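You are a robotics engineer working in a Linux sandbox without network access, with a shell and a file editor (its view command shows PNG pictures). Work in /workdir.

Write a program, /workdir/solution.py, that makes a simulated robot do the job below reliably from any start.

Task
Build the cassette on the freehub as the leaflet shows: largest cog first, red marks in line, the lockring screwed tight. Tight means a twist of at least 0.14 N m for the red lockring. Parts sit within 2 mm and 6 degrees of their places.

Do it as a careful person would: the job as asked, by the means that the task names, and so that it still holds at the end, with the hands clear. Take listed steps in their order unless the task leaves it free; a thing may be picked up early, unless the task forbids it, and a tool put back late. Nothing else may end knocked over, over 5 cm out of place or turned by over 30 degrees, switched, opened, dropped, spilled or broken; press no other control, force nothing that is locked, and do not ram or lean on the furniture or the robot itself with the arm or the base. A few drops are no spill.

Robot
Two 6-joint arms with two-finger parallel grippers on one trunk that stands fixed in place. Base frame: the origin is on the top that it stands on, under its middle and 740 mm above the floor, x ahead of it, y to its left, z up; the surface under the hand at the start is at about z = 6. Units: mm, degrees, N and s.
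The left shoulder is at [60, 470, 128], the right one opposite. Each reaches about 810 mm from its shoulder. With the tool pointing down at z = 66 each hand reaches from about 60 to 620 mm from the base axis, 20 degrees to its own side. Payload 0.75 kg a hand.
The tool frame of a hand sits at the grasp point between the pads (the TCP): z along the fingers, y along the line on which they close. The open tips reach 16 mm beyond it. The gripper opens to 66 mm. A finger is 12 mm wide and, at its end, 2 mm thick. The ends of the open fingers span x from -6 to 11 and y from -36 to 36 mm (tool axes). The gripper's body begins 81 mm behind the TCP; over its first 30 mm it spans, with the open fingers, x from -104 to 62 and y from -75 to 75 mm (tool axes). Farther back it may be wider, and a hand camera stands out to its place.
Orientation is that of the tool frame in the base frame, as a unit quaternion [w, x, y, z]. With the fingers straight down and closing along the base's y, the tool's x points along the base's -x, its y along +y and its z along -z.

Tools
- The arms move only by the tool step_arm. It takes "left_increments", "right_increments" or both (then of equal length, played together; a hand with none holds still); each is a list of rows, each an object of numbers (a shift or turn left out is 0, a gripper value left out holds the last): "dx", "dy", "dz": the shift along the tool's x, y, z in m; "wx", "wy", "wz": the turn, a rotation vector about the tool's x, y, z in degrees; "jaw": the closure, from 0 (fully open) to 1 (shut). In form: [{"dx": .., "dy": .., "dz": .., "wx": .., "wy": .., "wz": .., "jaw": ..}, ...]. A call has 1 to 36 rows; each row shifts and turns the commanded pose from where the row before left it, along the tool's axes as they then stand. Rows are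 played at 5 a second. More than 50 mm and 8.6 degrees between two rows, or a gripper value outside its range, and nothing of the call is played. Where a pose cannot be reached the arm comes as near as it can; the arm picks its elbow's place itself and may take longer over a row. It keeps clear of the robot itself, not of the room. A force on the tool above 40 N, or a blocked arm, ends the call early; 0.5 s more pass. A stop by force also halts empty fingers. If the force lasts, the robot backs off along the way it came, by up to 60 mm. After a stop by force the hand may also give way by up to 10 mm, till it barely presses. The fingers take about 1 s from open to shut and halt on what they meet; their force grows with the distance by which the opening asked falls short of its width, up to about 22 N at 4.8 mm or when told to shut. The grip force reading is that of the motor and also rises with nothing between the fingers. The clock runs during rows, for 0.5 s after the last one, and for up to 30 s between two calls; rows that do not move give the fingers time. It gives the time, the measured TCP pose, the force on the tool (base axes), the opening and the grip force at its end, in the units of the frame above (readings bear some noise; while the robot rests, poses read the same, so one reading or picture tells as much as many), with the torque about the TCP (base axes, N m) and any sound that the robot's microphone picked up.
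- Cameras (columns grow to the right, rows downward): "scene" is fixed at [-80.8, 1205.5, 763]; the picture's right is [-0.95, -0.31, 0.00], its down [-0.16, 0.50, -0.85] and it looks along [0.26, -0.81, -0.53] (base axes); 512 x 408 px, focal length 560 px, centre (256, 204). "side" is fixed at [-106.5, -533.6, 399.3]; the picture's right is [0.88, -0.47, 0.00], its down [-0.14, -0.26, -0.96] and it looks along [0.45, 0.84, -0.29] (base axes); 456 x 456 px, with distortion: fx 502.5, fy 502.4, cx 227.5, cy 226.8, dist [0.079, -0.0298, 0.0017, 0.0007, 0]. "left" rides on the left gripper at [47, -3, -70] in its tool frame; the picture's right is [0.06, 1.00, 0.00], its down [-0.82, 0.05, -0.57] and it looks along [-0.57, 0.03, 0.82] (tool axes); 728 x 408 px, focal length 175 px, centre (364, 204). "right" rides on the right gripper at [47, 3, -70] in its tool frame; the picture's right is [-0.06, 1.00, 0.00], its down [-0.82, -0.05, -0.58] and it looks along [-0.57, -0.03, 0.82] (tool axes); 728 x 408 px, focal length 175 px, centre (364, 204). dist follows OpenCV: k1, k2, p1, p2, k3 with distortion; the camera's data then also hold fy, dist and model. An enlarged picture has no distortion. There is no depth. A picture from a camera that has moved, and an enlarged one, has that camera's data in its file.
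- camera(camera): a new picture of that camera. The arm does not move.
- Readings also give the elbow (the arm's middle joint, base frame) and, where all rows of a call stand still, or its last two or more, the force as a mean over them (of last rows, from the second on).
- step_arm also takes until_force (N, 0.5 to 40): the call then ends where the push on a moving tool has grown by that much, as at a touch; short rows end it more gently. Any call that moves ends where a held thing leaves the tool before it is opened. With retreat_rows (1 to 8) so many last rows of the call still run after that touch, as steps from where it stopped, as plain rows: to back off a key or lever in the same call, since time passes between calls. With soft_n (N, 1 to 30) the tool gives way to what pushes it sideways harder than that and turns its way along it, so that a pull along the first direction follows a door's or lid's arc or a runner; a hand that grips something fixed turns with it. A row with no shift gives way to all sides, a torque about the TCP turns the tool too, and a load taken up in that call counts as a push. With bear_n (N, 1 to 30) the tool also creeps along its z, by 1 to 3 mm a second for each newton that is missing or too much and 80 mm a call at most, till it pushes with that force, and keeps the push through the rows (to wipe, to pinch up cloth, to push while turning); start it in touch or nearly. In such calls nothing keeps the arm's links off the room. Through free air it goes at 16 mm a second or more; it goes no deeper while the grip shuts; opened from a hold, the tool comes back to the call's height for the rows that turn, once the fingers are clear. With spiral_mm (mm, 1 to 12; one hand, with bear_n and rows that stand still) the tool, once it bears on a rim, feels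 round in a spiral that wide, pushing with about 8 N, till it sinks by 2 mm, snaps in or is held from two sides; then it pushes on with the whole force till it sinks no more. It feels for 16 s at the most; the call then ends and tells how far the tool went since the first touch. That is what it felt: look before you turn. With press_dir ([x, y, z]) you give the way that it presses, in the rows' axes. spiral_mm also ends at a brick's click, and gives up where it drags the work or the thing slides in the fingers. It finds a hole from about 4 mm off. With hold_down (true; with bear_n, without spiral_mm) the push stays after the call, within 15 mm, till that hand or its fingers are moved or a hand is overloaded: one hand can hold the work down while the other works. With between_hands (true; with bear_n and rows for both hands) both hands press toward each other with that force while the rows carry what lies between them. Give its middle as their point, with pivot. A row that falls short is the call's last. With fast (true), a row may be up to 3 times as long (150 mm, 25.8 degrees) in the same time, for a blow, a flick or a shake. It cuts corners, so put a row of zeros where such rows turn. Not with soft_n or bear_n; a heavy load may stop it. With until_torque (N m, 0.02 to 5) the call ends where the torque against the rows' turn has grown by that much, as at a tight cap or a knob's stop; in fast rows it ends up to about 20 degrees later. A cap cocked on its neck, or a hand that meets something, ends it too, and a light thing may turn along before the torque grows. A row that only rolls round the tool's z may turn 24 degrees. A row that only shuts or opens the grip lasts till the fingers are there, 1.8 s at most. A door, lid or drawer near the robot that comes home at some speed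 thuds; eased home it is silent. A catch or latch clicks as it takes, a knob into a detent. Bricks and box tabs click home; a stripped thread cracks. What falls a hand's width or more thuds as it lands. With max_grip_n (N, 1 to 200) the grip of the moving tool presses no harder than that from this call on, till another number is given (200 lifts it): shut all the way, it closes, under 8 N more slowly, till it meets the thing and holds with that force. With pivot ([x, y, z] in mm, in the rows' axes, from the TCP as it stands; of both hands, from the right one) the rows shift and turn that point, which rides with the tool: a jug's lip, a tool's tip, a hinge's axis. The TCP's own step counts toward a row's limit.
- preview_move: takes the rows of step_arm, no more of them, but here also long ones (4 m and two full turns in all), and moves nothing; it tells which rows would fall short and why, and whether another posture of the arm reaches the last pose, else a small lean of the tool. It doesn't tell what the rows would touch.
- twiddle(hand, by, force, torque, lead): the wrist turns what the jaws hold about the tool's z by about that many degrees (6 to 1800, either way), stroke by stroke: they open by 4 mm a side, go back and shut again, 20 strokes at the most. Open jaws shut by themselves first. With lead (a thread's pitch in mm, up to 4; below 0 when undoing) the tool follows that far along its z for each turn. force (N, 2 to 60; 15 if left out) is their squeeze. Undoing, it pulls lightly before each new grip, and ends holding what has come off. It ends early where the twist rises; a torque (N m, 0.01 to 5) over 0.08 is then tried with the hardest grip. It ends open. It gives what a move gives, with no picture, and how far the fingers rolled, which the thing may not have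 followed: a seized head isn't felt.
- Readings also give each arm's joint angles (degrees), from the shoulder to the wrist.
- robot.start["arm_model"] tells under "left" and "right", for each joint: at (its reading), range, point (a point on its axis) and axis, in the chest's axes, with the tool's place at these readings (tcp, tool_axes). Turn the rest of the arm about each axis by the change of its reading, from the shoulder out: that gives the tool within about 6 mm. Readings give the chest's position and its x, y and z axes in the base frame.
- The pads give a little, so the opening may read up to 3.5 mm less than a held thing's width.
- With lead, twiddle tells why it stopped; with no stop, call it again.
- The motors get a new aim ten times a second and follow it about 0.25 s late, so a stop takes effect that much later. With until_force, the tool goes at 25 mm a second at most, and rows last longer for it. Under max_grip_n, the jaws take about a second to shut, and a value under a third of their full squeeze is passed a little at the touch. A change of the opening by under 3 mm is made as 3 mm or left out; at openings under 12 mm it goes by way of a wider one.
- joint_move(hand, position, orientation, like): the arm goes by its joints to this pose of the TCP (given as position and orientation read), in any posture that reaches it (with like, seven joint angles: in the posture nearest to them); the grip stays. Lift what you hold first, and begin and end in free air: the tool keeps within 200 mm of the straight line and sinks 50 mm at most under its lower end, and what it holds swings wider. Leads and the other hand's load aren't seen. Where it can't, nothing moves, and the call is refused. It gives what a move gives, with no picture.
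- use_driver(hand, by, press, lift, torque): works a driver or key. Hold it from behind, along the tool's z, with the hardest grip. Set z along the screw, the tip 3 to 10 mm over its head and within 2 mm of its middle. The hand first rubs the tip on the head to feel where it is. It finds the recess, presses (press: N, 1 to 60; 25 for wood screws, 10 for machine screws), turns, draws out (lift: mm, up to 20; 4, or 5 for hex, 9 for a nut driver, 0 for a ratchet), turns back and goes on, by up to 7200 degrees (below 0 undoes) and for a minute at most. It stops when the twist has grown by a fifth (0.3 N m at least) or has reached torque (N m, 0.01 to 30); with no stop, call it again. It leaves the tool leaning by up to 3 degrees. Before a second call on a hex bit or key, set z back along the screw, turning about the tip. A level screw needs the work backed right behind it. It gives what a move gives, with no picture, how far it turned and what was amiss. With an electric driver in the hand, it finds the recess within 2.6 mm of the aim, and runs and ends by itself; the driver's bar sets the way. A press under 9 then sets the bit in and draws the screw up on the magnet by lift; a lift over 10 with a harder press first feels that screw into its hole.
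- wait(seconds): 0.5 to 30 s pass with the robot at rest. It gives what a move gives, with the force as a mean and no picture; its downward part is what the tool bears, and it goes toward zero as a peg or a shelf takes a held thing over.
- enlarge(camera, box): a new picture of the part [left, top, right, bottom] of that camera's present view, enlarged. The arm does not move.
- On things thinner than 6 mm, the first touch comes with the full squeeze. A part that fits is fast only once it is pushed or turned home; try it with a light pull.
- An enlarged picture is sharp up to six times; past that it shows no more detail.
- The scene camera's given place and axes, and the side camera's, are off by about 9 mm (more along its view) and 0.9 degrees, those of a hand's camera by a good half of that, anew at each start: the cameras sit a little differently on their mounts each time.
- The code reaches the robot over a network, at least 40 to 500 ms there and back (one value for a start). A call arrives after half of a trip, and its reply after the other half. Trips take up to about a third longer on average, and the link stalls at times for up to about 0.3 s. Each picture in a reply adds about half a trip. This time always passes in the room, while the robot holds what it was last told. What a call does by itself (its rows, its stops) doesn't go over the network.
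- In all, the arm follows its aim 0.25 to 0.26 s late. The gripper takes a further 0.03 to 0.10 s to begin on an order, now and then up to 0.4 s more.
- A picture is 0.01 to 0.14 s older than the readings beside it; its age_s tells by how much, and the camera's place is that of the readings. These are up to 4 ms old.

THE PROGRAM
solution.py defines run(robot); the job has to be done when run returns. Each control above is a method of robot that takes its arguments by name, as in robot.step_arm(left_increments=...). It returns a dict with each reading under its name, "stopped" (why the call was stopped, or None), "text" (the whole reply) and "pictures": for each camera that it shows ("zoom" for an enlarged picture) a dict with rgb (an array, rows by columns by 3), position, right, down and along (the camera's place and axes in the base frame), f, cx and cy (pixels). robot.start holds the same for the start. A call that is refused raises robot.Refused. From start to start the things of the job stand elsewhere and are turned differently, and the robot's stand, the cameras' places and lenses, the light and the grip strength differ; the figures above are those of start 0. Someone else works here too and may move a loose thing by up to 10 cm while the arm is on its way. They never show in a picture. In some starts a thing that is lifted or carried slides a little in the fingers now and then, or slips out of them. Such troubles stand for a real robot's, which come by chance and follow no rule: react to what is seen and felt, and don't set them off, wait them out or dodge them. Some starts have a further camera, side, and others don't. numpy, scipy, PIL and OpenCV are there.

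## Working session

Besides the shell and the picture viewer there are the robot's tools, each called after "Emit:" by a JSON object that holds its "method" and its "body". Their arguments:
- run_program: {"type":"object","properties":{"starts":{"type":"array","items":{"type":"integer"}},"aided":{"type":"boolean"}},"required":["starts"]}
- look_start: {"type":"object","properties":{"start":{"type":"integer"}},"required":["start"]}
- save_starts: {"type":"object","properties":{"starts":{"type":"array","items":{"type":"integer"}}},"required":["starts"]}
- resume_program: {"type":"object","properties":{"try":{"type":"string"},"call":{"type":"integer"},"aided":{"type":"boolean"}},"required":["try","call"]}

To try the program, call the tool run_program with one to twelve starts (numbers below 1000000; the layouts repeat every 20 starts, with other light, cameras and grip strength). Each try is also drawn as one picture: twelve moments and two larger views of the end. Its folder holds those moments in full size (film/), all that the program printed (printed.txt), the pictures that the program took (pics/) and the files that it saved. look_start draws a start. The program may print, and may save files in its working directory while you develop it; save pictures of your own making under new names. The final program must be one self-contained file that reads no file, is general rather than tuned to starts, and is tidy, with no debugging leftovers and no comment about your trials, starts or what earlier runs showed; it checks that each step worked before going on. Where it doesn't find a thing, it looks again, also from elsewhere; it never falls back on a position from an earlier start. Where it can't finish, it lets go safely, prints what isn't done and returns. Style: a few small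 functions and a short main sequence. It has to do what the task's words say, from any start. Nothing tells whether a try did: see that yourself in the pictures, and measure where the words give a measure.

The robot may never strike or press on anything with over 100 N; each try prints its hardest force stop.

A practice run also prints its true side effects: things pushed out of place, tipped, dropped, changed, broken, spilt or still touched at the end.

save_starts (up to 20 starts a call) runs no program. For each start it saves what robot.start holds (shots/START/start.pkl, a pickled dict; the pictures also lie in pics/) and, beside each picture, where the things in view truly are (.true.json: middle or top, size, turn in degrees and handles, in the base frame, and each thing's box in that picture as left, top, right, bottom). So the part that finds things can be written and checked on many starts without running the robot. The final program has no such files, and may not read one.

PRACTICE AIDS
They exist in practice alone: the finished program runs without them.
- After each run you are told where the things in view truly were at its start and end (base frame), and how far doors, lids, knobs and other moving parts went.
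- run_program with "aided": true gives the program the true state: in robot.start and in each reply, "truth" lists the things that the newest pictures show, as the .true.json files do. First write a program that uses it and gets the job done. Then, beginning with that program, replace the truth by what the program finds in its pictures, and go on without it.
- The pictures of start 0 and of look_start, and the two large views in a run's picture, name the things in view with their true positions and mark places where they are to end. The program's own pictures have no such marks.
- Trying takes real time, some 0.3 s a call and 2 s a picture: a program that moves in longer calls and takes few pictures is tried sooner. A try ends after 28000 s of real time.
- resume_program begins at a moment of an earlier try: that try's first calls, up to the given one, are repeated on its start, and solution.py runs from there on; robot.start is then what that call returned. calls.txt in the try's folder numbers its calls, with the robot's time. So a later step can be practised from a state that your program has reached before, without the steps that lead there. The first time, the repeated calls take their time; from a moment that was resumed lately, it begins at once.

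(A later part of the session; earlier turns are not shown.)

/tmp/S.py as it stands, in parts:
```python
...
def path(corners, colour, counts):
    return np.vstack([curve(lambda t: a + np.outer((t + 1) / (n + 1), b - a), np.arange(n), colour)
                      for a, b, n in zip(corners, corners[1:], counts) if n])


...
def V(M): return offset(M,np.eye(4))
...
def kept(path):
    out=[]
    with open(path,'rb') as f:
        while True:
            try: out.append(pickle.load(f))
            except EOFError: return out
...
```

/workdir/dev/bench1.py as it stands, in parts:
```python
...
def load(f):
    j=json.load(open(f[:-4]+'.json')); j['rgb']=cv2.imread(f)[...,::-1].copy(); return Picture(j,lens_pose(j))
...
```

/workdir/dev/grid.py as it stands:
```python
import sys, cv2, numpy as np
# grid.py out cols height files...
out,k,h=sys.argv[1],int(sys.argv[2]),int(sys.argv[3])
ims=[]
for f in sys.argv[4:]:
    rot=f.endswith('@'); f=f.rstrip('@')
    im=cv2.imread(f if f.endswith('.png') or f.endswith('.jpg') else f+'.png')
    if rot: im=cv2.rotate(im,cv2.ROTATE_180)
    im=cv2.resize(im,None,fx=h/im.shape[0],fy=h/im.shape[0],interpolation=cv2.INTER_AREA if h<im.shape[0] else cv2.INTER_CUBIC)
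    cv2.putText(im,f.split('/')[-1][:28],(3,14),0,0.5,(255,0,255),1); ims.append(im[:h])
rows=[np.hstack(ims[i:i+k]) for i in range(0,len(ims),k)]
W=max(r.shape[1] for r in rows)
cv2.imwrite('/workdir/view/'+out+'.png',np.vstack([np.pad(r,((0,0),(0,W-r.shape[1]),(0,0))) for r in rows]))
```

Emit:
{"method": "run_program", "body": {"starts": [0,1,2,3,4,5,6,7,8,9]}}

```text
start 0: the program ran to its end; ended at 372 s after 231 calls; force stops 0; side effects: none; picture: runs/040_start0/film.png
truly, at the start (base frame, mm): gold base shim middle [295.0, 30.0, 21.0], turned -90.0 degrees; nineteen-tooth cog middle [245.0, 355.0, 21.0], turned -98.0 degrees; black cog spacer middle [225.0, 100.0, 21.0], turned -90.0 degrees; eighteen-tooth cog middle [455.0, 145.0, 21.0], turned -91.0 degrees; black cog spacer middle [225.0, 30.0, 21.0], turned -90.0 degrees; seventeen-tooth cog middle [350.0, 465.0, 21.0], turned -84.0 degrees; black cog spacer middle [225.0, -40.0, 21.0], turned -90.0 degrees; sixteen-tooth cog middle [455.0, 355.0, 21.0], turned -94.0 degrees; black cog spacer middle [295.0, 100.0, 21.0], turned -90.0 degrees; fifteen-tooth cog middle [455.0, 45.0, 21.0], turned -87.0 degrees; black cog spacer middle [295.0, -40.0, 21.0], turned -90.0 degrees; fourteen-tooth cog middle [455.0, 465.0, 21.0], turned -97.0 degrees; black cog spacer middle [365.0, 100.0, 21.0], turned -90.0 degrees; thirteen-tooth cog middle [245.0, 465.0, 21.0], turned -90.0 degrees; black cog spacer middle [365.0, 30.0, 21.0], turned -90.0 degrees; twelve-tooth cog middle [350.0, 355.0, 21.0], turned -83.0 degrees
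truly, at the end (base frame, mm): gold base shim middle [310.0, 215.0, 35.0], turned -92.0 degrees; nineteen-tooth cog middle [245.0, 355.0, 21.0], turned -98.0 degrees; black cog spacer middle [225.0, 100.0, 21.0], turned -90.0 degrees; eighteen-tooth cog middle [455.0, 145.0, 21.0], turned -91.0 degrees; black cog spacer middle [225.0, 30.0, 21.0], turned -90.0 degrees; seventeen-tooth cog middle [350.0, 465.0, 21.0], turned -84.0 degrees; black cog spacer middle [225.0, -40.0, 21.0], turned -90.0 degrees; sixteen-tooth cog middle [455.0, 355.0, 21.0], turned -94.0 degrees; black cog spacer middle [295.0, 100.0, 21.0], turned -90.0 degrees; fifteen-tooth cog middle [455.0, 45.0, 21.0], turned -87.0 degrees; black cog spacer middle [295.0, -40.0, 21.0], turned -90.0 degrees; fourteen-tooth cog middle [455.0, 465.0, 21.0], turned -97.0 degrees; black cog spacer middle [365.0, 100.0, 21.0], turned -90.0 degrees; thirteen-tooth cog middle [245.0, 465.0, 21.0], turned -90.0 degrees; black cog spacer middle [365.0, 30.0, 21.0], turned -90.0 degrees; twelve-tooth cog middle [350.0, 355.0, 21.0], turned -83.0 degrees

start 1: the program ran to its end; ended at 397 s after 230 calls; force stops 0; side effects: none; picture: runs/040_start1/film.png
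truly, at the start (base frame, mm): gold base shim middle [295.0, -20.0, 21.0], turned -90.0 degrees; nineteen-tooth cog middle [245.0, 305.0, 21.0], turned -98.0 degrees; black cog spacer middle [225.0, 50.0, 21.0], turned -90.0 degrees; eighteen-tooth cog middle [455.0, 95.0, 21.0], turned -91.0 degrees; black cog spacer middle [225.0, -20.0, 21.0], turned -90.0 degrees; seventeen-tooth cog middle [350.0, 415.0, 21.0], turned -84.0 degrees; black cog spacer middle [225.0, -90.0, 21.0], turned -90.0 degrees; sixteen-tooth cog middle [455.0, 305.0, 21.0], turned -94.0 degrees; black cog spacer middle [295.0, 50.0, 21.0], turned -90.0 degrees; fifteen-tooth cog middle [455.0, -5.0, 21.0], turned -87.0 degrees; black cog spacer middle [295.0, -90.0, 21.0], turned -90.0 degrees; fourteen-tooth cog middle [455.0, 415.0, 21.0], turned -97.0 degrees; black cog spacer middle [365.0, 50.0, 21.0], turned -90.0 degrees; thirteen-tooth cog middle [245.0, 415.0, 21.0], turned -90.0 degrees; black cog spacer middle [365.0, -20.0, 21.0], turned -90.0 degrees; twelve-tooth cog middle [350.0, 305.0, 21.0], turned -83.0 degrees
truly, at the end (base frame, mm): gold base shim middle [310.0, 165.0, 35.0], turned -95.0 degrees; nineteen-tooth cog middle [245.0, 305.0, 21.0], turned -98.0 degrees; black cog spacer middle [225.0, 50.0, 21.0], turned -90.0 degrees; eighteen-tooth cog middle [455.0, 95.0, 21.0], turned -91.0 degrees; black cog spacer middle [225.0, -20.0, 21.0], turned -90.0 degrees; seventeen-tooth cog middle [350.0, 415.0, 21.0], turned -84.0 degrees; black cog spacer middle [225.0, -90.0, 21.0], turned -90.0 degrees; sixteen-tooth cog middle [455.0, 305.0, 21.0], turned -94.0 degrees; black cog spacer middle [295.0, 50.0, 21.0], turned -90.0 degrees; fifteen-tooth cog middle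 [455.0, -5.0, 21.0], turned -87.0 degrees; black cog spacer middle [295.0, -90.0, 21.0], turned -90.0 degrees; fourteen-tooth cog middle [455.0, 415.0, 21.0], turned -97.0 degrees; black cog spacer middle [365.0, 50.0, 21.0], turned -90.0 degrees; thirteen-tooth cog middle [245.0, 415.0, 21.0], turned -90.0 degrees; black cog spacer middle [365.0, -20.0, 21.0], turned -90.0 degrees; twelve-tooth cog middle [350.0, 305.0, 21.0], turned -83.0 degrees

start 2: the program ran to its end; ended at 339 s after 160 calls; force stops 0; side effects: none; picture: runs/040_start2/film.png
truly, at the start (base frame, mm): gold base shim middle [295.0, 30.0, 21.0], turned -90.0 degrees; nineteen-tooth cog middle [245.0, 355.0, 21.0], turned -98.0 degrees; black cog spacer middle [225.0, 100.0, 21.0], turned -90.0 degrees; eighteen-tooth cog middle [455.0, 145.0, 21.0], turned -91.0 degrees; black cog spacer middle [225.0, 30.0, 21.0], turned -90.0 degrees; seventeen-tooth cog middle [350.0, 465.0, 21.0], turned -84.0 degrees; black cog spacer middle [225.0, -40.0, 21.0], turned -90.0 degrees; sixteen-tooth cog middle [455.0, 355.0, 21.0], turned -94.0 degrees; black cog spacer middle [295.0, 100.0, 21.0], turned -90.0 degrees; fifteen-tooth cog middle [455.0, 45.0, 21.0], turned -87.0 degrees; black cog spacer middle [295.0, -40.0, 21.0], turned -90.0 degrees; fourteen-tooth cog middle [455.0, 465.0, 21.0], turned -97.0 degrees; black cog spacer middle [365.0, 100.0, 21.0], turned -90.0 degrees; thirteen-tooth cog middle [245.0, 465.0, 21.0], turned -90.0 degrees; black cog spacer middle [365.0, 30.0, 21.0], turned -90.0 degrees; twelve-tooth cog middle [350.0, 355.0, 21.0], turned -83.0 degrees
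truly, at the end (base frame, mm): gold base shim middle [310.0, 215.0, 35.0], turned -96.0 degrees; nineteen-tooth cog middle [245.0, 355.0, 21.0], turned -98.0 degrees; black cog spacer middle [225.0, 100.0, 21.0], turned -90.0 degrees; eighteen-tooth cog middle [455.0, 145.0, 21.0], turned -91.0 degrees; black cog spacer middle [225.0, 30.0, 21.0], turned -90.0 degrees; seventeen-tooth cog middle [350.0, 465.0, 21.0], turned -84.0 degrees; black cog spacer middle [225.0, -40.0, 21.0], turned -90.0 degrees; sixteen-tooth cog middle [455.0, 355.0, 21.0], turned -94.0 degrees; black cog spacer middle [295.0, 100.0, 21.0], turned -90.0 degrees; fifteen-tooth cog middle [455.0, 45.0, 21.0], turned -87.0 degrees; black cog spacer middle [295.0, -40.0, 21.0], turned -90.0 degrees; fourteen-tooth cog middle [455.0, 465.0, 21.0], turned -97.0 degrees; black cog spacer middle [365.0, 100.0, 21.0], turned -90.0 degrees; thirteen-tooth cog middle [245.0, 465.0, 21.0], turned -90.0 degrees; black cog spacer middle [365.0, 30.0, 21.0], turned -90.0 degrees; twelve-tooth cog middle [350.0, 355.0, 21.0], turned -83.0 degrees

start 3: the program ran to its end; ended at 488 s after 237 calls; force stops 0; side effects: none; picture: runs/040_start3/film.png
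truly, at the start (base frame, mm): gold base shim middle [295.0, -20.0, 21.0], turned -90.0 degrees; nineteen-tooth cog middle [245.0, 305.0, 21.0], turned -98.0 degrees; black cog spacer middle [225.0, 50.0, 21.0], turned -90.0 degrees; eighteen-tooth cog middle [455.0, 95.0, 21.0], turned -91.0 degrees; black cog spacer middle [225.0, -20.0, 21.0], turned -90.0 degrees; seventeen-tooth cog middle [350.0, 415.0, 21.0], turned -84.0 degrees; black cog spacer middle [225.0, -90.0, 21.0], turned -90.0 degrees; sixteen-tooth cog middle [455.0, 305.0, 21.0], turned -94.0 degrees; black cog spacer middle [295.0, 50.0, 21.0], turned -90.0 degrees; fifteen-tooth cog middle [455.0, -5.0, 21.0], turned -87.0 degrees; black cog spacer middle [295.0, -90.0, 21.0], turned -90.0 degrees; fourteen-tooth cog middle [455.0, 415.0, 21.0], turned -97.0 degrees; black cog spacer middle [365.0, 50.0, 21.0], turned -90.0 degrees; thirteen-tooth cog middle [245.0, 415.0, 21.0], turned -90.0 degrees; black cog spacer middle [365.0, -20.0, 21.0], turned -90.0 degrees; twelve-tooth cog middle [350.0, 305.0, 21.0], turned -83.0 degrees
truly, at the end (base frame, mm): gold base shim middle [310.0, 165.0, 35.0], turned -87.0 degrees; nineteen-tooth cog middle [245.0, 305.0, 21.0], turned -98.0 degrees; black cog spacer middle [225.0, 50.0, 21.0], turned -90.0 degrees; eighteen-tooth cog middle [455.0, 95.0, 21.0], turned -91.0 degrees; black cog spacer middle [225.0, -20.0, 21.0], turned -90.0 degrees; seventeen-tooth cog middle [350.0, 415.0, 21.0], turned -84.0 degrees; black cog spacer middle [225.0, -90.0, 21.0], turned -90.0 degrees; sixteen-tooth cog middle [455.0, 305.0, 21.0], turned -94.0 degrees; black cog spacer middle [295.0, 50.0, 21.0], turned -90.0 degrees; fifteen-tooth cog middle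 [455.0, -5.0, 21.0], turned -87.0 degrees; black cog spacer middle [295.0, -90.0, 21.0], turned -90.0 degrees; fourteen-tooth cog middle [455.0, 415.0, 21.0], turned -97.0 degrees; black cog spacer middle [365.0, 50.0, 21.0], turned -90.0 degrees; thirteen-tooth cog middle [245.0, 415.0, 21.0], turned -90.0 degrees; black cog spacer middle [365.0, -20.0, 21.0], turned -90.0 degrees; twelve-tooth cog middle [350.0, 305.0, 21.0], turned -83.0 degrees

start 4: the program ran to its end; ended at 295 s after 189 calls; force stops 0; side effects: none; picture: runs/040_start4/film.png
truly, at the start (base frame, mm): gold base shim middle [295.0, 30.0, 21.0], turned -90.0 degrees; nineteen-tooth cog middle [245.0, 355.0, 21.0], turned -98.0 degrees; black cog spacer middle [225.0, 100.0, 21.0], turned -90.0 degrees; eighteen-tooth cog middle [455.0, 145.0, 21.0], turned -91.0 degrees; black cog spacer middle [225.0, 30.0, 21.0], turned -90.0 degrees; seventeen-tooth cog middle [350.0, 465.0, 21.0], turned -84.0 degrees; black cog spacer middle [225.0, -40.0, 21.0], turned -90.0 degrees; sixteen-tooth cog middle [455.0, 355.0, 21.0], turned -94.0 degrees; black cog spacer middle [295.0, 100.0, 21.0], turned -90.0 degrees; fifteen-tooth cog middle [455.0, 45.0, 21.0], turned -87.0 degrees; black cog spacer middle [295.0, -40.0, 21.0], turned -90.0 degrees; fourteen-tooth cog middle [455.0, 465.0, 21.0], turned -97.0 degrees; black cog spacer middle [365.0, 100.0, 21.0], turned -90.0 degrees; thirteen-tooth cog middle [245.0, 465.0, 21.0], turned -90.0 degrees; black cog spacer middle [365.0, 30.0, 21.0], turned -90.0 degrees; twelve-tooth cog middle [350.0, 355.0, 21.0], turned -83.0 degrees
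truly, at the end (base frame, mm): gold base shim middle [310.0, 215.0, 35.0], turned -94.0 degrees; nineteen-tooth cog middle [245.0, 355.0, 21.0], turned -98.0 degrees; black cog spacer middle [225.0, 100.0, 21.0], turned -90.0 degrees; eighteen-tooth cog middle [455.0, 145.0, 21.0], turned -91.0 degrees; black cog spacer middle [225.0, 30.0, 21.0], turned -90.0 degrees; seventeen-tooth cog middle [350.0, 465.0, 21.0], turned -84.0 degrees; black cog spacer middle [225.0, -40.0, 21.0], turned -90.0 degrees; sixteen-tooth cog middle [455.0, 355.0, 21.0], turned -94.0 degrees; black cog spacer middle [295.0, 100.0, 21.0], turned -90.0 degrees; fifteen-tooth cog middle [455.0, 45.0, 21.0], turned -87.0 degrees; black cog spacer middle [295.0, -40.0, 21.0], turned -90.0 degrees; fourteen-tooth cog middle [455.0, 465.0, 21.0], turned -97.0 degrees; black cog spacer middle [365.0, 100.0, 21.0], turned -90.0 degrees; thirteen-tooth cog middle [245.0, 465.0, 21.0], turned -90.0 degrees; black cog spacer middle [365.0, 30.0, 21.0], turned -90.0 degrees; twelve-tooth cog middle [350.0, 355.0, 21.0], turned -83.0 degrees

start 5: the program ran to its end; ended at 383 s after 219 calls; force stops 0; side effects: none; picture: runs/040_start5/film.png
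truly, at the start (base frame, mm): gold base shim middle [295.0, 30.0, 21.0], turned -90.0 degrees; nineteen-tooth cog middle [245.0, 355.0, 21.0], turned -98.0 degrees; black cog spacer middle [225.0, 100.0, 21.0], turned -90.0 degrees; eighteen-tooth cog middle [455.0, 145.0, 21.0], turned -91.0 degrees; black cog spacer middle [225.0, 30.0, 21.0], turned -90.0 degrees; seventeen-tooth cog middle [350.0, 465.0, 21.0], turned -84.0 degrees; black cog spacer middle [225.0, -40.0, 21.0], turned -90.0 degrees; sixteen-tooth cog middle [455.0, 355.0, 21.0], turned -94.0 degrees; black cog spacer middle [295.0, 100.0, 21.0], turned -90.0 degrees; fifteen-tooth cog middle [455.0, 45.0, 21.0], turned -87.0 degrees; black cog spacer middle [295.0, -40.0, 21.0], turned -90.0 degrees; fourteen-tooth cog middle [455.0, 465.0, 21.0], turned -97.0 degrees; black cog spacer middle [365.0, 100.0, 21.0], turned -90.0 degrees; thirteen-tooth cog middle [245.0, 465.0, 21.0], turned -90.0 degrees; black cog spacer middle [365.0, 30.0, 21.0], turned -90.0 degrees; twelve-tooth cog middle [350.0, 355.0, 21.0], turned -83.0 degrees
truly, at the end (base frame, mm): gold base shim middle [310.0, 215.0, 35.0], turned -93.0 degrees; nineteen-tooth cog middle [245.0, 355.0, 21.0], turned -98.0 degrees; black cog spacer middle [225.0, 100.0, 21.0], turned -90.0 degrees; eighteen-tooth cog middle [455.0, 145.0, 21.0], turned -91.0 degrees; black cog spacer middle [225.0, 30.0, 21.0], turned -90.0 degrees; seventeen-tooth cog middle [350.0, 465.0, 21.0], turned -84.0 degrees; black cog spacer middle [225.0, -40.0, 21.0], turned -90.0 degrees; sixteen-tooth cog middle [455.0, 355.0, 21.0], turned -94.0 degrees; black cog spacer middle [295.0, 100.0, 21.0], turned -90.0 degrees; fifteen-tooth cog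 middle [455.0, 45.0, 21.0], turned -87.0 degrees; black cog spacer middle [295.0, -40.0, 21.0], turned -90.0 degrees; fourteen-tooth cog middle [455.0, 465.0, 21.0], turned -97.0 degrees; black cog spacer middle [365.0, 100.0, 21.0], turned -90.0 degrees; thirteen-tooth cog middle [245.0, 465.0, 21.0], turned -90.0 degrees; black cog spacer middle [365.0, 30.0, 21.0], turned -90.0 degrees; twelve-tooth cog middle [350.0, 355.0, 21.0], turned -83.0 degrees

start 6: the program ran to its end; ended at 254 s after 131 calls; force stops 0; side effects: none; picture: runs/040_start6/film.png
truly, at the start (base frame, mm): gold base shim middle [295.0, 30.0, 21.0], turned -90.0 degrees; nineteen-tooth cog middle [245.0, 355.0, 21.0], turned -98.0 degrees; black cog spacer middle [225.0, 100.0, 21.0], turned -90.0 degrees; eighteen-tooth cog middle [455.0, 145.0, 21.0], turned -91.0 degrees; black cog spacer middle [225.0, 30.0, 21.0], turned -90.0 degrees; seventeen-tooth cog middle [350.0, 465.0, 21.0], turned -84.0 degrees; black cog spacer middle [225.0, -40.0, 21.0], turned -90.0 degrees; sixteen-tooth cog middle [455.0, 355.0, 21.0], turned -94.0 degrees; black cog spacer middle [295.0, 100.0, 21.0], turned -90.0 degrees; fifteen-tooth cog middle [455.0, 45.0, 21.0], turned -87.0 degrees; black cog spacer middle [295.0, -40.0, 21.0], turned -90.0 degrees; fourteen-tooth cog middle [455.0, 465.0, 21.0], turned -97.0 degrees; black cog spacer middle [365.0, 100.0, 21.0], turned -90.0 degrees; thirteen-tooth cog middle [245.0, 465.0, 21.0], turned -90.0 degrees; black cog spacer middle [365.0, 30.0, 21.0], turned -90.0 degrees; twelve-tooth cog middle [350.0, 355.0, 21.0], turned -83.0 degrees
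truly, at the end (base frame, mm): gold base shim middle [310.0, 215.0, 35.0], turned -17.0 degrees; nineteen-tooth cog middle [245.0, 355.0, 21.0], turned -98.0 degrees; black cog spacer middle [225.0, 100.0, 21.0], turned -90.0 degrees; eighteen-tooth cog middle [455.0, 145.0, 21.0], turned -91.0 degrees; black cog spacer middle [225.0, 30.0, 21.0], turned -90.0 degrees; seventeen-tooth cog middle [350.0, 465.0, 21.0], turned -84.0 degrees; black cog spacer middle [225.0, -40.0, 21.0], turned -90.0 degrees; sixteen-tooth cog middle [455.0, 355.0, 21.0], turned -94.0 degrees; black cog spacer middle [295.0, 100.0, 21.0], turned -90.0 degrees; fifteen-tooth cog middle [455.0, 45.0, 21.0], turned -87.0 degrees; black cog spacer middle [295.0, -40.0, 21.0], turned -90.0 degrees; fourteen-tooth cog middle [455.0, 465.0, 21.0], turned -97.0 degrees; black cog spacer middle [365.0, 100.0, 21.0], turned -90.0 degrees; thirteen-tooth cog middle [245.0, 465.0, 21.0], turned -90.0 degrees; black cog spacer middle [365.0, 30.0, 21.0], turned -90.0 degrees; twelve-tooth cog middle [350.0, 355.0, 21.0], turned -83.0 degrees

start 7: the program ran to its end; ended at 381 s after 238 calls; force stops 0; side effects: none; picture: runs/040_start7/film.png
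truly, at the start (base frame, mm): gold base shim middle [295.0, 30.0, 21.0], turned -90.0 degrees; nineteen-tooth cog middle [245.0, 355.0, 21.0], turned -98.0 degrees; black cog spacer middle [225.0, 100.0, 21.0], turned -90.0 degrees; eighteen-tooth cog middle [455.0, 145.0, 21.0], turned -91.0 degrees; black cog spacer middle [225.0, 30.0, 21.0], turned -90.0 degrees; seventeen-tooth cog middle [350.0, 465.0, 21.0], turned -84.0 degrees; black cog spacer middle [225.0, -40.0, 21.0], turned -90.0 degrees; sixteen-tooth cog middle [455.0, 355.0, 21.0], turned -94.0 degrees; black cog spacer middle [295.0, 100.0, 21.0], turned -90.0 degrees; fifteen-tooth cog middle [455.0, 45.0, 21.0], turned -87.0 degrees; black cog spacer middle [295.0, -40.0, 21.0], turned -90.0 degrees; fourteen-tooth cog middle [455.0, 465.0, 21.0], turned -97.0 degrees; black cog spacer middle [365.0, 100.0, 21.0], turned -90.0 degrees; thirteen-tooth cog middle [245.0, 465.0, 21.0], turned -90.0 degrees; black cog spacer middle [365.0, 30.0, 21.0], turned -90.0 degrees; twelve-tooth cog middle [350.0, 355.0, 21.0], turned -83.0 degrees
truly, at the end (base frame, mm): gold base shim middle [310.0, 215.0, 35.0], turned -92.0 degrees; nineteen-tooth cog middle [245.0, 355.0, 21.0], turned -98.0 degrees; black cog spacer middle [225.0, 100.0, 21.0], turned -90.0 degrees; eighteen-tooth cog middle [455.0, 145.0, 21.0], turned -91.0 degrees; black cog spacer middle [225.0, 30.0, 21.0], turned -90.0 degrees; seventeen-tooth cog middle [350.0, 465.0, 21.0], turned -84.0 degrees; black cog spacer middle [225.0, -40.0, 21.0], turned -90.0 degrees; sixteen-tooth cog middle [455.0, 355.0, 21.0], turned -94.0 degrees; black cog spacer middle [295.0, 100.0, 21.0], turned -90.0 degrees; fifteen-tooth cog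 middle [455.0, 45.0, 21.0], turned -87.0 degrees; black cog spacer middle [295.0, -40.0, 21.0], turned -90.0 degrees; fourteen-tooth cog middle [455.0, 465.0, 21.0], turned -97.0 degrees; black cog spacer middle [365.0, 100.0, 21.0], turned -90.0 degrees; thirteen-tooth cog middle [245.0, 465.0, 21.0], turned -90.0 degrees; black cog spacer middle [365.0, 30.0, 21.0], turned -90.0 degrees; twelve-tooth cog middle [350.0, 355.0, 21.0], turned -83.0 degrees

start 8: the program ran to its end; ended at 354 s after 215 calls; force stops 0; side effects: none; picture: runs/040_start8/film.png
truly, at the start (base frame, mm): gold base shim middle [245.0, 30.0, 21.0], turned -90.0 degrees; nineteen-tooth cog middle [195.0, 355.0, 21.0], turned -98.0 degrees; black cog spacer middle [175.0, 100.0, 21.0], turned -90.0 degrees; eighteen-tooth cog middle [405.0, 145.0, 21.0], turned -91.0 degrees; black cog spacer middle [175.0, 30.0, 21.0], turned -90.0 degrees; seventeen-tooth cog middle [300.0, 465.0, 21.0], turned -84.0 degrees; black cog spacer middle [175.0, -40.0, 21.0], turned -90.0 degrees; sixteen-tooth cog middle [405.0, 355.0, 21.0], turned -94.0 degrees; black cog spacer middle [245.0, 100.0, 21.0], turned -90.0 degrees; fifteen-tooth cog middle [405.0, 45.0, 21.0], turned -87.0 degrees; black cog spacer middle [245.0, -40.0, 21.0], turned -90.0 degrees; fourteen-tooth cog middle [405.0, 465.0, 21.0], turned -97.0 degrees; black cog spacer middle [315.0, 100.0, 21.0], turned -90.0 degrees; thirteen-tooth cog middle [195.0, 465.0, 21.0], turned -90.0 degrees; black cog spacer middle [315.0, 30.0, 21.0], turned -90.0 degrees; twelve-tooth cog middle [300.0, 355.0, 21.0], turned -83.0 degrees
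truly, at the end (base frame, mm): gold base shim middle [260.0, 215.0, 35.0], turned -93.0 degrees; nineteen-tooth cog middle [195.0, 355.0, 21.0], turned -98.0 degrees; black cog spacer middle [175.0, 100.0, 21.0], turned -90.0 degrees; eighteen-tooth cog middle [405.0, 145.0, 21.0], turned -91.0 degrees; black cog spacer middle [175.0, 30.0, 21.0], turned -90.0 degrees; seventeen-tooth cog middle [300.0, 465.0, 21.0], turned -84.0 degrees; black cog spacer middle [175.0, -40.0, 21.0], turned -90.0 degrees; sixteen-tooth cog middle [405.0, 355.0, 21.0], turned -94.0 degrees; black cog spacer middle [245.0, 100.0, 21.0], turned -90.0 degrees; fifteen-tooth cog middle [405.0, 45.0, 21.0], turned -87.0 degrees; black cog spacer middle [245.0, -40.0, 21.0], turned -90.0 degrees; fourteen-tooth cog middle [405.0, 465.0, 21.0], turned -97.0 degrees; black cog spacer middle [315.0, 100.0, 21.0], turned -90.0 degrees; thirteen-tooth cog middle [195.0, 465.0, 21.0], turned -90.0 degrees; black cog spacer middle [315.0, 30.0, 21.0], turned -90.0 degrees; twelve-tooth cog middle [300.0, 355.0, 21.0], turned -83.0 degrees

start 9: the program ran to its end; ended at 338 s after 224 calls; force stops 0; side effects: none; picture: runs/040_start9/film.png
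truly, at the start (base frame, mm): gold base shim middle [295.0, 30.0, 21.0], turned -90.0 degrees; nineteen-tooth cog middle [245.0, 355.0, 21.0], turned -98.0 degrees; black cog spacer middle [225.0, 100.0, 21.0], turned -90.0 degrees; eighteen-tooth cog middle [455.0, 145.0, 21.0], turned -91.0 degrees; black cog spacer middle [225.0, 30.0, 21.0], turned -90.0 degrees; seventeen-tooth cog middle [350.0, 465.0, 21.0], turned -84.0 degrees; black cog spacer middle [225.0, -40.0, 21.0], turned -90.0 degrees; sixteen-tooth cog middle [455.0, 355.0, 21.0], turned -94.0 degrees; black cog spacer middle [295.0, 100.0, 21.0], turned -90.0 degrees; fifteen-tooth cog middle [455.0, 45.0, 21.0], turned -87.0 degrees; black cog spacer middle [295.0, -40.0, 21.0], turned -90.0 degrees; fourteen-tooth cog middle [455.0, 465.0, 21.0], turned -97.0 degrees; black cog spacer middle [365.0, 100.0, 21.0], turned -90.0 degrees; thirteen-tooth cog middle [245.0, 465.0, 21.0], turned -90.0 degrees; black cog spacer middle [365.0, 30.0, 21.0], turned -90.0 degrees; twelve-tooth cog middle [350.0, 355.0, 21.0], turned -83.0 degrees
truly, at the end (base frame, mm): gold base shim middle [310.0, 215.0, 35.0], turned -92.0 degrees; nineteen-tooth cog middle [245.0, 355.0, 21.0], turned -98.0 degrees; black cog spacer middle [225.0, 100.0, 21.0], turned -90.0 degrees; eighteen-tooth cog middle [455.0, 145.0, 21.0], turned -91.0 degrees; black cog spacer middle [225.0, 30.0, 21.0], turned -90.0 degrees; seventeen-tooth cog middle [350.0, 465.0, 21.0], turned -84.0 degrees; black cog spacer middle [225.0, -40.0, 21.0], turned -90.0 degrees; sixteen-tooth cog middle [455.0, 355.0, 21.0], turned -94.0 degrees; black cog spacer middle [295.0, 100.0, 21.0], turned -90.0 degrees; fifteen-tooth cog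 middle [455.0, 45.0, 21.0], turned -87.0 degrees; black cog spacer middle [295.0, -40.0, 21.0], turned -90.0 degrees; fourteen-tooth cog middle [455.0, 465.0, 21.0], turned -97.0 degrees; black cog spacer middle [365.0, 100.0, 21.0], turned -90.0 degrees; thirteen-tooth cog middle [245.0, 465.0, 21.0], turned -90.0 degrees; black cog spacer middle [365.0, 30.0, 21.0], turned -90.0 degrees; twelve-tooth cog middle [350.0, 355.0, 21.0], turned -83.0 degrees
```

```bash
cd /workdir; python v2/sm.py 040 | grep -v '^$' | paste -sd' ' | sed 's/== /\n/g' | cut -c1-300; for s in 0 1 2 3 4 5 6 7 8 9; do grep -E "scan.*\] (0\.[6-9]|1\.)" runs/040_start$s/log.txt | head -1; done
```

```text
040_start0 go c17 z8.3 m0.07k2 s0.7#8 lo c49 scan1.02#20 z0.7 SETDOWN z9.2 m0.24k1 TQ DONE 371.8 184 
040_start1 go c18 z9.0 m0.27k3 s0.5#8 lo c66 scan0.66#21 z6.6/t41 SETDOWN z7.6/t9 m0.44k1 TQ TQ DONE 396.6 182 
040_start2 go c17 z9.7 m0.16k3 s0.02#8 H(2,-2,-6,t27)0.75 SPREAD PRESS s0.7#10 lo c74 scan0.97#28 z5.1/t37 SETDOWN foun0.44#32 scan0.95#33 foun0#34 FAILED the lockring is not in sight 
040_start3 go c18 z7.7 m0.28k2 s0.68#8 lo c72 scan1.01#16 z2.4/t4 SETDOWN z7.4 m0.24k2 TQ TQ DONE 488.1 191 
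040_start4 go c18 z8.1 m0.29k2 s0.68#8 lo c55 scan0.97#12 z7.4 m0.34k2 TQ TQ DONE 295.4 149 
040_start5 go c16 z7.7 m0.13k3 s0.54#8 lo c53 scan1.04#20 z7.3/t5 SETDOWN z9.2 m0.13k3 TQ TQ DONE 382.8 171 
040_start6 go c17 z7.5 m0.30k4 s0.68#8 lo c79 scan1.01#27 LAG LAG LAG FAILED the way of the right hand is blocked 
040_start7 go c17 z7.7 m0.22k2 s0.68#8 lo c69 scan0.96#26 z5.1/t34 SETDOWN z8.0 m0.22k1 TQ TQ DONE 381.3 189 
040_start8 go c15 z7.7 m0.08k2 s0.7#8 lo c46 scan0.53#23 scan0.79#24 z5.5/t27 SETDOWN z9.2 m0.26k1 TQ TQ DONE 353.5 170 
040_start9 go c17 z8.2 m0.15k2 s0.7#8 lo c49 scan0.92#18 z7.2/t28 m0.16k2 | z7.2/t7 m0.31k3 TQ DONE 337.9 174
  scan [449.89 -62.29  10.22  -1.79  -0.7   -0.  ] 1.02 #20
  scan [514.44 -77.48  12.6    1.48  23.28  -0.39] 0.66 #21
  scan [562.34 -63.89   9.27   0.16  -2.51   0.01] 0.97 #28
  scan [ 437.31 -131.29    7.04   -0.72   -1.85   -0.01] 1.01 #16
  scan [101.64  73.76  16.09   3.38   0.96   0.02] 0.97 #12
  scan [440.23 -61.19   9.63   2.66  -4.84   0.04] 1.04 #20
  scan [581.76 -36.07   6.74  -0.47  -1.29  -0.  ] 1.01 #27
  scan [549.98 -76.51   6.13  -2.52  -0.71  -0.  ] 0.96 #26
  scan [428.86 -67.25  11.41  13.22  10.6    0.62] 0.79 #24
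  scan [415.66 -67.81   7.81  -0.07  -0.78   0.  ] 0.92 #18
```

```bash
cd /workdir; for s in 2 6 9; do echo == $s; awk '/^lockring/{k=1} k' runs/040_start$s/log.txt | grep -vE "scan.*\] 0 #" | sed -E 's/ +/ /g; s/\[ /[/g' | cut -c1-150 | head -24; done; python dev/grid.py out 4 330 runs/040_start2/009*.jpg runs/040_start2/029*.jpg runs/040_start2/03[0-4]*.jpg runs/040_start6/027*.jpg
```

```text
== 2
lockring 0 195.8 74 
 scan [562.34 -63.89 9.27 0.16 -2.51 0.01] 0.97 #28
 found [559.35 -72.18 3.94 1.91 -3.56 0. ] 0.83 #29
 near [560.7 -77.06 8.17 2.24 -3.06 0.02] 0.83 grip [0. 0. 0. 1.93 -36.18 10.07] 
 near [560.99 -76.94 8.95 2.17 -3.14 0. ] 0.88 grip [0. 0. 0. 1.93 -36.18 10.07] #30
 down False 7 [1.81 -0.78 -0.35] [-12.3 -12.4 2. ] 
 lifted [3.99 -0.39 5.11 -1.69 36.48 -10.01] 0.85 38.1 #31
 set down [291.07 29.01 39.3 0.24 -0.6 60.1 ] [1.5 1.3 11. ] 38.1 
 found [270.84 46.04 26.96 33.45 13.08 0.28] 0.44 #32
 scan [561.03 -63.47 11.12 1.54 -1.9 -0.17] 0.95 #33
 found [597.34 -98.41 8.09 5.09 38.95 0.56] 0 #34
FAILED the lockring is not in sight 
== 6
lockring 0 188.0 79 
 scan [581.76 -36.07 6.74 -0.47 -1.29 -0. ] 1.01 #27
 LAG right [3.46 8.23 -62.26 0.5 -1.87 0.25] [582.7 -44.3 131.1 -1.92 138.02 -5.92] [-4.6 -6.2 1.1] 
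 LAG right [2.16 4.93 -56.46 0.56 -0.78 0.36] [584. -41. 125.3 -1.77 136.93 -6.04] [-4.5 -6.3 0.9] 
 LAG right [4.96 4.83 -47.96 1.71 -1.74 -0. ] [581.2 -40.9 116.8 -2.81 137.82 -7.25] [-4.6 -4.3 0.2] 
FAILED the way of the right hand is blocked 
== 9
lockring 0 111.1 49 
 scan [415.66 -67.81 7.81 -0.07 -0.78 0. ] 0.92 #18
 found [417.37 -63.9 18.49 0.25 -0.3 0. ] 0.93 #19
 near [416.3 -63.28 17.71 -0.64 -0.73 0.02] 0.85 grip [0. -0. 0. -9.76 -25.69 -39.16] 
 near [417.69 -63.79 17.53 0. -0.22 -0. ] 0.93 grip [0. -0. 0. -9.76 -25.69 -39.16] #20
 down True 8 [0.05 -0.72 -0.56] [-0.6 0.2 2.9] 
 lifted [3.65 0.16 7.25 10.08 25.97 39.28] 0.93 37.9 #21
 held [4.84 0.36 4.03 0.21 29.06 -0.56] 0.76 #22
 hub [302.68 214.56 68.82 0.71 0.76 1.47] 0.7 miss [4.4 -2.72 11.79 -0.99 0.8 0.22] 77 
 held [4.93 0.39 4.14 0.38 28.43 -0.6 ] 0.75 
 hub [302.6 215.16 68.33 0.77 0.85 1.61] 0.73 miss [0.29 -0.73 1.04 0.07 -0.95 -0.32] 82 #23
 held [4.9 0.4 4.12 0.34 28.43 -0.6 ] 0.73 
 hub [302.74 214.85 68.4 0.81 0.93 1.74] 0.74 miss [-0.16 0.04 0.45 -0.16 -0.23 0.14] 83 
 RELEASE lockring [-0.16 0.04 0.45 -0.16 -0.23 0.14] up 1.5 tool [0.76 -27.72 2.28] 2 
 hub [302.9 210.2 72.06 0. -0. 1.45] 0.51 
 LOCK [2.94 -0.34 8.25 6.1 5.61 -0.26] 0.9 #24
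lockring 1 180.4 88 
 near [305.92 209.65 82.01 6.16 6.11 1.22] 1.02 grip [-0. 0. 0. -3.88 -7.51 -39.85] 
 near [306.05 209.66 82.06 6.03 6.1 1.16] 1.0 grip [-0. 0. 0. -3.88 -7.51 -39.85] #25
 down True 8 [0.78 -0.16 -0.08] [2.1 -3.5 -5.5] 
 lifted [1.66 0.14 7.2 3.27 5.77 39.83] 0.83 37.4 #26
 held [1.55 0.1 7.43 1.16 6.86 -0.16] 0.77 #27
 hub [303.92 211.24 71.89 -0.12 -0.02 1.57] 0.63 miss [-1.7 -0.55 11.68 -0.08 0.44 -0.14] 103 
 held [1.52 0.08 7.51 1.11 6.88 -0.16] 0.79 
```

View /workdir/view/out.png

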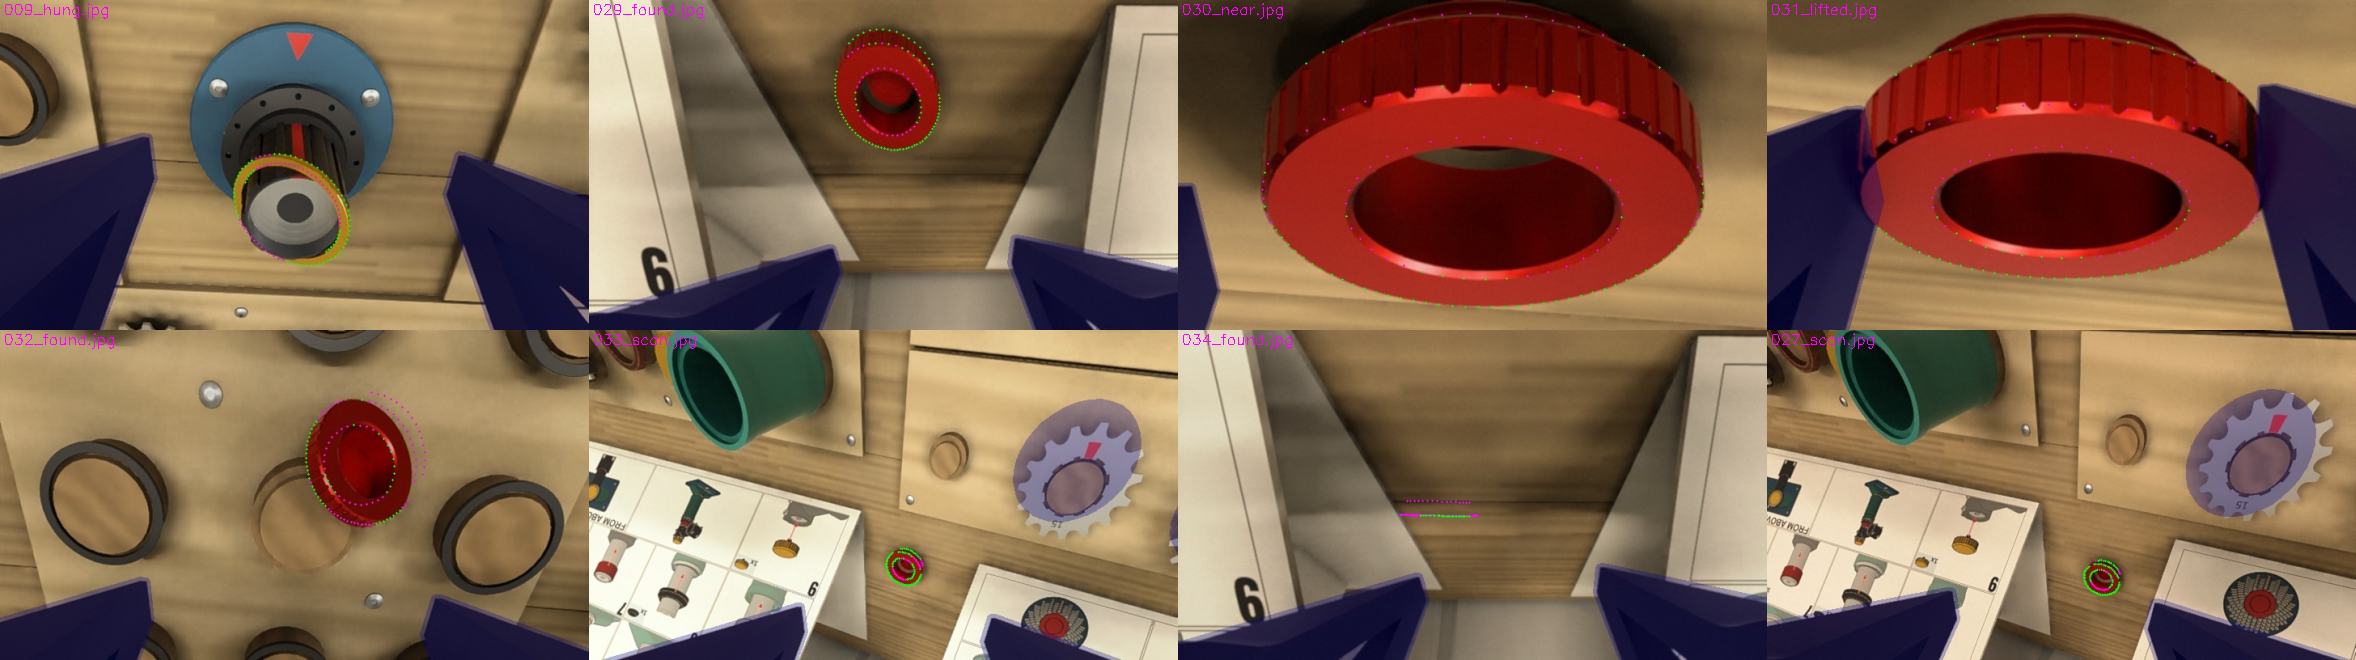

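```bash
cd /workdir; python - <<'E'
import sys,pickle
sys.path.insert(0,'/tmp')
from S import *
s=pickle.load(open('/workdir/shots/6/start.pkl','rb'))
m=s['arm_model']['right']
for k in ('at','range','point','axis'): print(k,np.round(m[k],1).tolist())
print(m['tcp'],m['tool_axes'])
T=kept('/workdir/runs/040_start6/trace.pkl')
for t in T[-12:]: print(t[0][0],t[1],V(t[2]).round(0),V(t[3]).round(0),t[4],t[8])
T=kept('/workdir/runs/040_start2/trace.pkl')
for t in [t for t in T if t[0]=='right'][5:32]: print(t[0][0],t[1],V(t[3]).round(0),t[4],t[5],t[6],t[8])
E
```

```text
at [61.7, 29.7, 0.0, 36.8, 0.0, 114.5, 61.4]
range [[-175.0, 175.0], [-104.0, 70.0], [0.0, 0.0], [2.0, 178.0], [-175.0, 175.0], [-105.0, 126.0], [-175.0, 175.0]]
point [[60.0, -470.0, -48.0], [60.0, -470.0, 0.0], [60.0, -470.0, 0.0], [155.0, -293.5, 231.0], [241.9, -131.9, 310.7], [285.3, -51.1, 350.6], [284.3, -52.8, 245.9]]
axis [[0.0, 0.0, 1.0], [-0.9, 0.5, 0.0], [0.0, 0.0, 0.0], [-0.9, 0.5, 0.0], [0.4, 0.8, 0.4], [-0.9, 0.5, 0.0], [-0.0, -0.0, -1.0]]
[283.5, -54.2, 150.9] [[-1.0, -0.0046, 0.0085], [-0.0047, 0.9999, -0.0154], [-0.0085, -0.0155, -0.9998]]
l 230.0 [ 200.    0.  200.    0. -176.    3.] [ 202.    1.  198.   -0. -176.    2.] [71.4, 27.6, 0.0, 56.5, 4.2, 95.9, 71.8] go
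l 235.0 [450.   0. 200.  -2. 159. -37.] [451.   1. 198.  -2. 160. -36.] [49.0, 32.7, 0.0, 52.9, 3.9, 64.6, 49.6] go
l 239.9 [ 300.  400.  240.    0. -176.    3.] [ 303.  400.  239.    0. -176.    3.] [13.5, -17.7, 0.0, 106.6, 3.2, 94.6, 13.7] go
r 243.9 [586. -36.  69.  -2. 136.  -5.] [583. -44. 131.  -2. 138.  -6.] [48.4, 62.6, 0.0, 14.8, -33.8, 77.2, 46.8] go
r 244.9 [586. -36.  69.  -2. 136.  -5.] [582. -44. 124.  -2. 138.  -6.] [48.4, 63.1, 0.0, 14.9, -33.7, 77.0, 47.0] play
r 246.2 [583. -44. 131.  -2. 138.  -6.] [567. -57. 144.  -3. 139.  -7.] [48.6, 52.2, 0.0, 31.8, -34.2, 73.4, 49.7] travel
r 247.7 [586. -36.  69.  -2. 136.  -5.] [584. -41. 125.  -2. 137.  -6.] [48.8, 63.7, 0.0, 14.1, -34.9, 76.5, 47.7] go
r 248.7 [586. -36.  69.  -2. 136.  -5.] [582. -41. 103.  -3. 139.  -8.] [48.8, 65.9, 0.0, 13.2, -34.3, 77.4, 47.1] play
r 250.0 [584. -41. 125.  -2. 137.  -6.] [567. -56. 122.  -3. 140. -10.] [48.9, 54.1, 0.0, 32.4, -35.2, 73.0, 50.5] travel
r 251.5 [586. -36.  69.  -2. 136.  -5.] [581. -41. 117.  -3. 138.  -7.] [48.9, 63.5, 0.0, 15.8, -35.0, 76.3, 47.6] go
r 252.5 [586. -36.  69.  -2. 136.  -5.] [580. -40. 102.  -3. 139.  -8.] [48.9, 63.6, 0.0, 18.0, -34.8, 75.2, 48.3] play
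r 253.7 [581. -41. 117.  -3. 138.  -7.] [564. -55. 116.  -4. 140. -10.] [49.1, 54.3, 0.0, 32.9, -35.1, 72.9, 50.3] travel
r 262.5 [546. -73.  37. -10. 146.  10.] [43.9, 42.2, 0.0, 69.0, -23.6, 40.1, 49.9] [ 9.1  9.8 -5.1] 51.0 jaws
r 263.9 [548. -75.  33. -11. 145.  10.] [43.8, 42.3, 0.0, 70.0, -25.0, 38.3, 51.1] [0.9 1.9 3.4] 51.0 settle
r 265.3 [549. -74.  34. -11. 145.  11.] [43.7, 42.3, 0.0, 70.0, -25.1, 37.9, 51.3] [-3.9 -3.7  2.2] 51.0 settle
r 266.6 [550. -74.  34. -11. 144.  10.] [43.7, 42.3, 0.0, 70.0, -25.3, 37.9, 51.3] [-12.1 -11.5   1.9] 51.0 settle
r 269.5 [549. -76.  27. -11. 145.  11.] [43.3, 42.5, 0.0, 70.6, -23.4, 37.2, 49.8] [2.  4.1 4.4] 50.7 settle
r 270.8 [549. -76.  26. -10. 146.  11.] [43.3, 42.6, 0.0, 70.5, -23.6, 37.2, 50.2] [-3.7 -1.1  3.6] 50.7 settle
r 272.2 [551. -78.  27. -10. 145.  11.] [43.2, 42.6, 0.0, 70.5, -24.8, 37.2, 51.3] [-4.1 -3.5  0.6] 50.7 settle
r 273.6 [551. -78.  27. -10. 146.  11.] [43.0, 42.6, 0.0, 70.3, -23.2, 37.2, 49.9] [-0.5  3.  -1. ] 50.7 settle
r 275.7 [555. -77.  27. -10. 145.  12.] [42.9, 42.9, 0.0, 70.3, -24.6, 36.0, 51.0] [-5.6 -2.2  6.4] 50.7 settle
r 277.1 [553. -76.  19. -10. 145.  11.] [43.2, 43.7, 0.0, 70.3, -25.2, 35.9, 51.5] [-1.9 -2.8  3. ] 50.7 settle
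r 278.4 [552. -77.  18. -10. 145.  10.] [43.3, 43.9, 0.0, 70.1, -25.3, 36.6, 51.6] [-13.  -11.6   3.4] 51.0 settle
r 279.8 [552. -78.  22. -11. 145.  11.] [43.0, 43.0, 0.0, 71.0, -25.1, 35.8, 50.9] [14.4 15.5 -4.9] 51.0 settle
r 281.2 [552. -78.  22. -11. 145.  11.] [43.0, 43.0, 0.0, 71.0, -25.0, 35.8, 51.1] [-10.9  -9.3   2.5] 51.0 settle
r 282.6 [552. -77.  18. -11. 145.  11.] [43.1, 43.7, 0.0, 70.4, -25.0, 36.3, 51.2] [-12.3 -12.4   2. ] 50.7 settle
r 284.4 [554. -79.  19. -10. 145.  11.] [43.0, 43.7, 0.0, 70.3, -25.4, 36.2, 51.7] [-6.8 -5.8  3. ] 38.1 jaws
r 286.6 [551. -82.  19. -11. 146.   9.] [43.0, 43.5, 0.0, 69.9, -23.9, 38.4, 49.7] [ 0.8  0.  -7.8] 38.1 push
r 288.8 [552. -82.  40. -11. 147.   9.] [42.9, 42.1, 0.0, 68.3, -22.4, 41.3, 47.7] [ 0.7  0.8 -8.1] 38.1 push
r 291.7 [501. -81.  79. -11. 148.   9.] [46.7, 32.4, 0.0, 77.3, -23.0, 44.3, 51.2] [14.1 14.2 -4.2] 38.1 go
r 295.5 [285.  24.  78. -71. 129.  31.] [65.3, 20.6, 0.0, 99.9, 1.2, 21.6, 6.6] [0.8 1.4 5.1] 38.1 go
r 296.9 [285.  20.  52. -71. 129.  31.] [65.1, 22.8, 0.0, 102.3, 2.5, 17.2, 5.1] [0.7 3.2 5.8] 38.1 settle
r 298.3 [285.  20.  50. -71. 129.  30.] [65.0, 23.0, 0.0, 102.3, 2.8, 17.1, 4.6] [ -5.8 -10.4   5.7] 38.1 settle
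r 299.7 [286.  22.  49. -71. 129.  30.] [65.1, 23.3, 0.0, 101.7, 1.9, 17.4, 5.7] [ -5.7 -12.7   6.9] 38.1 settle
r 301.1 [287.  23.  49. -71. 129.  31.] [65.1, 23.6, 0.0, 101.3, 2.4, 17.3, 5.0] [-4.3 -7.   9.3] 38.1 settle
r 302.5 [287.  24.  49. -71. 128.  31.] [65.0, 23.6, 0.0, 101.6, 2.9, 16.7, 4.6] [ 2.1  7.3 12.5] 38.1 settle
r 303.8 [287.  23.  49. -71. 128.  31.] [65.1, 23.6, 0.0, 101.5, 2.3, 16.9, 5.2] [ 1.5  1.3 11. ] 38.1 settle
r 305.6 [283.  24.  48. -72. 128.  30.] [65.5, 23.7, 0.0, 101.6, 1.7, 17.1, 5.4] [-0.1  1.4  9.8] 47.9 jaws
r 307.1 [280.  18.  48. -73. 130.  29.] [65.5, 23.2, 0.0, 101.2, 1.6, 20.5, 5.8] [ 2.6  9.1 -3.9] 47.9 push
```

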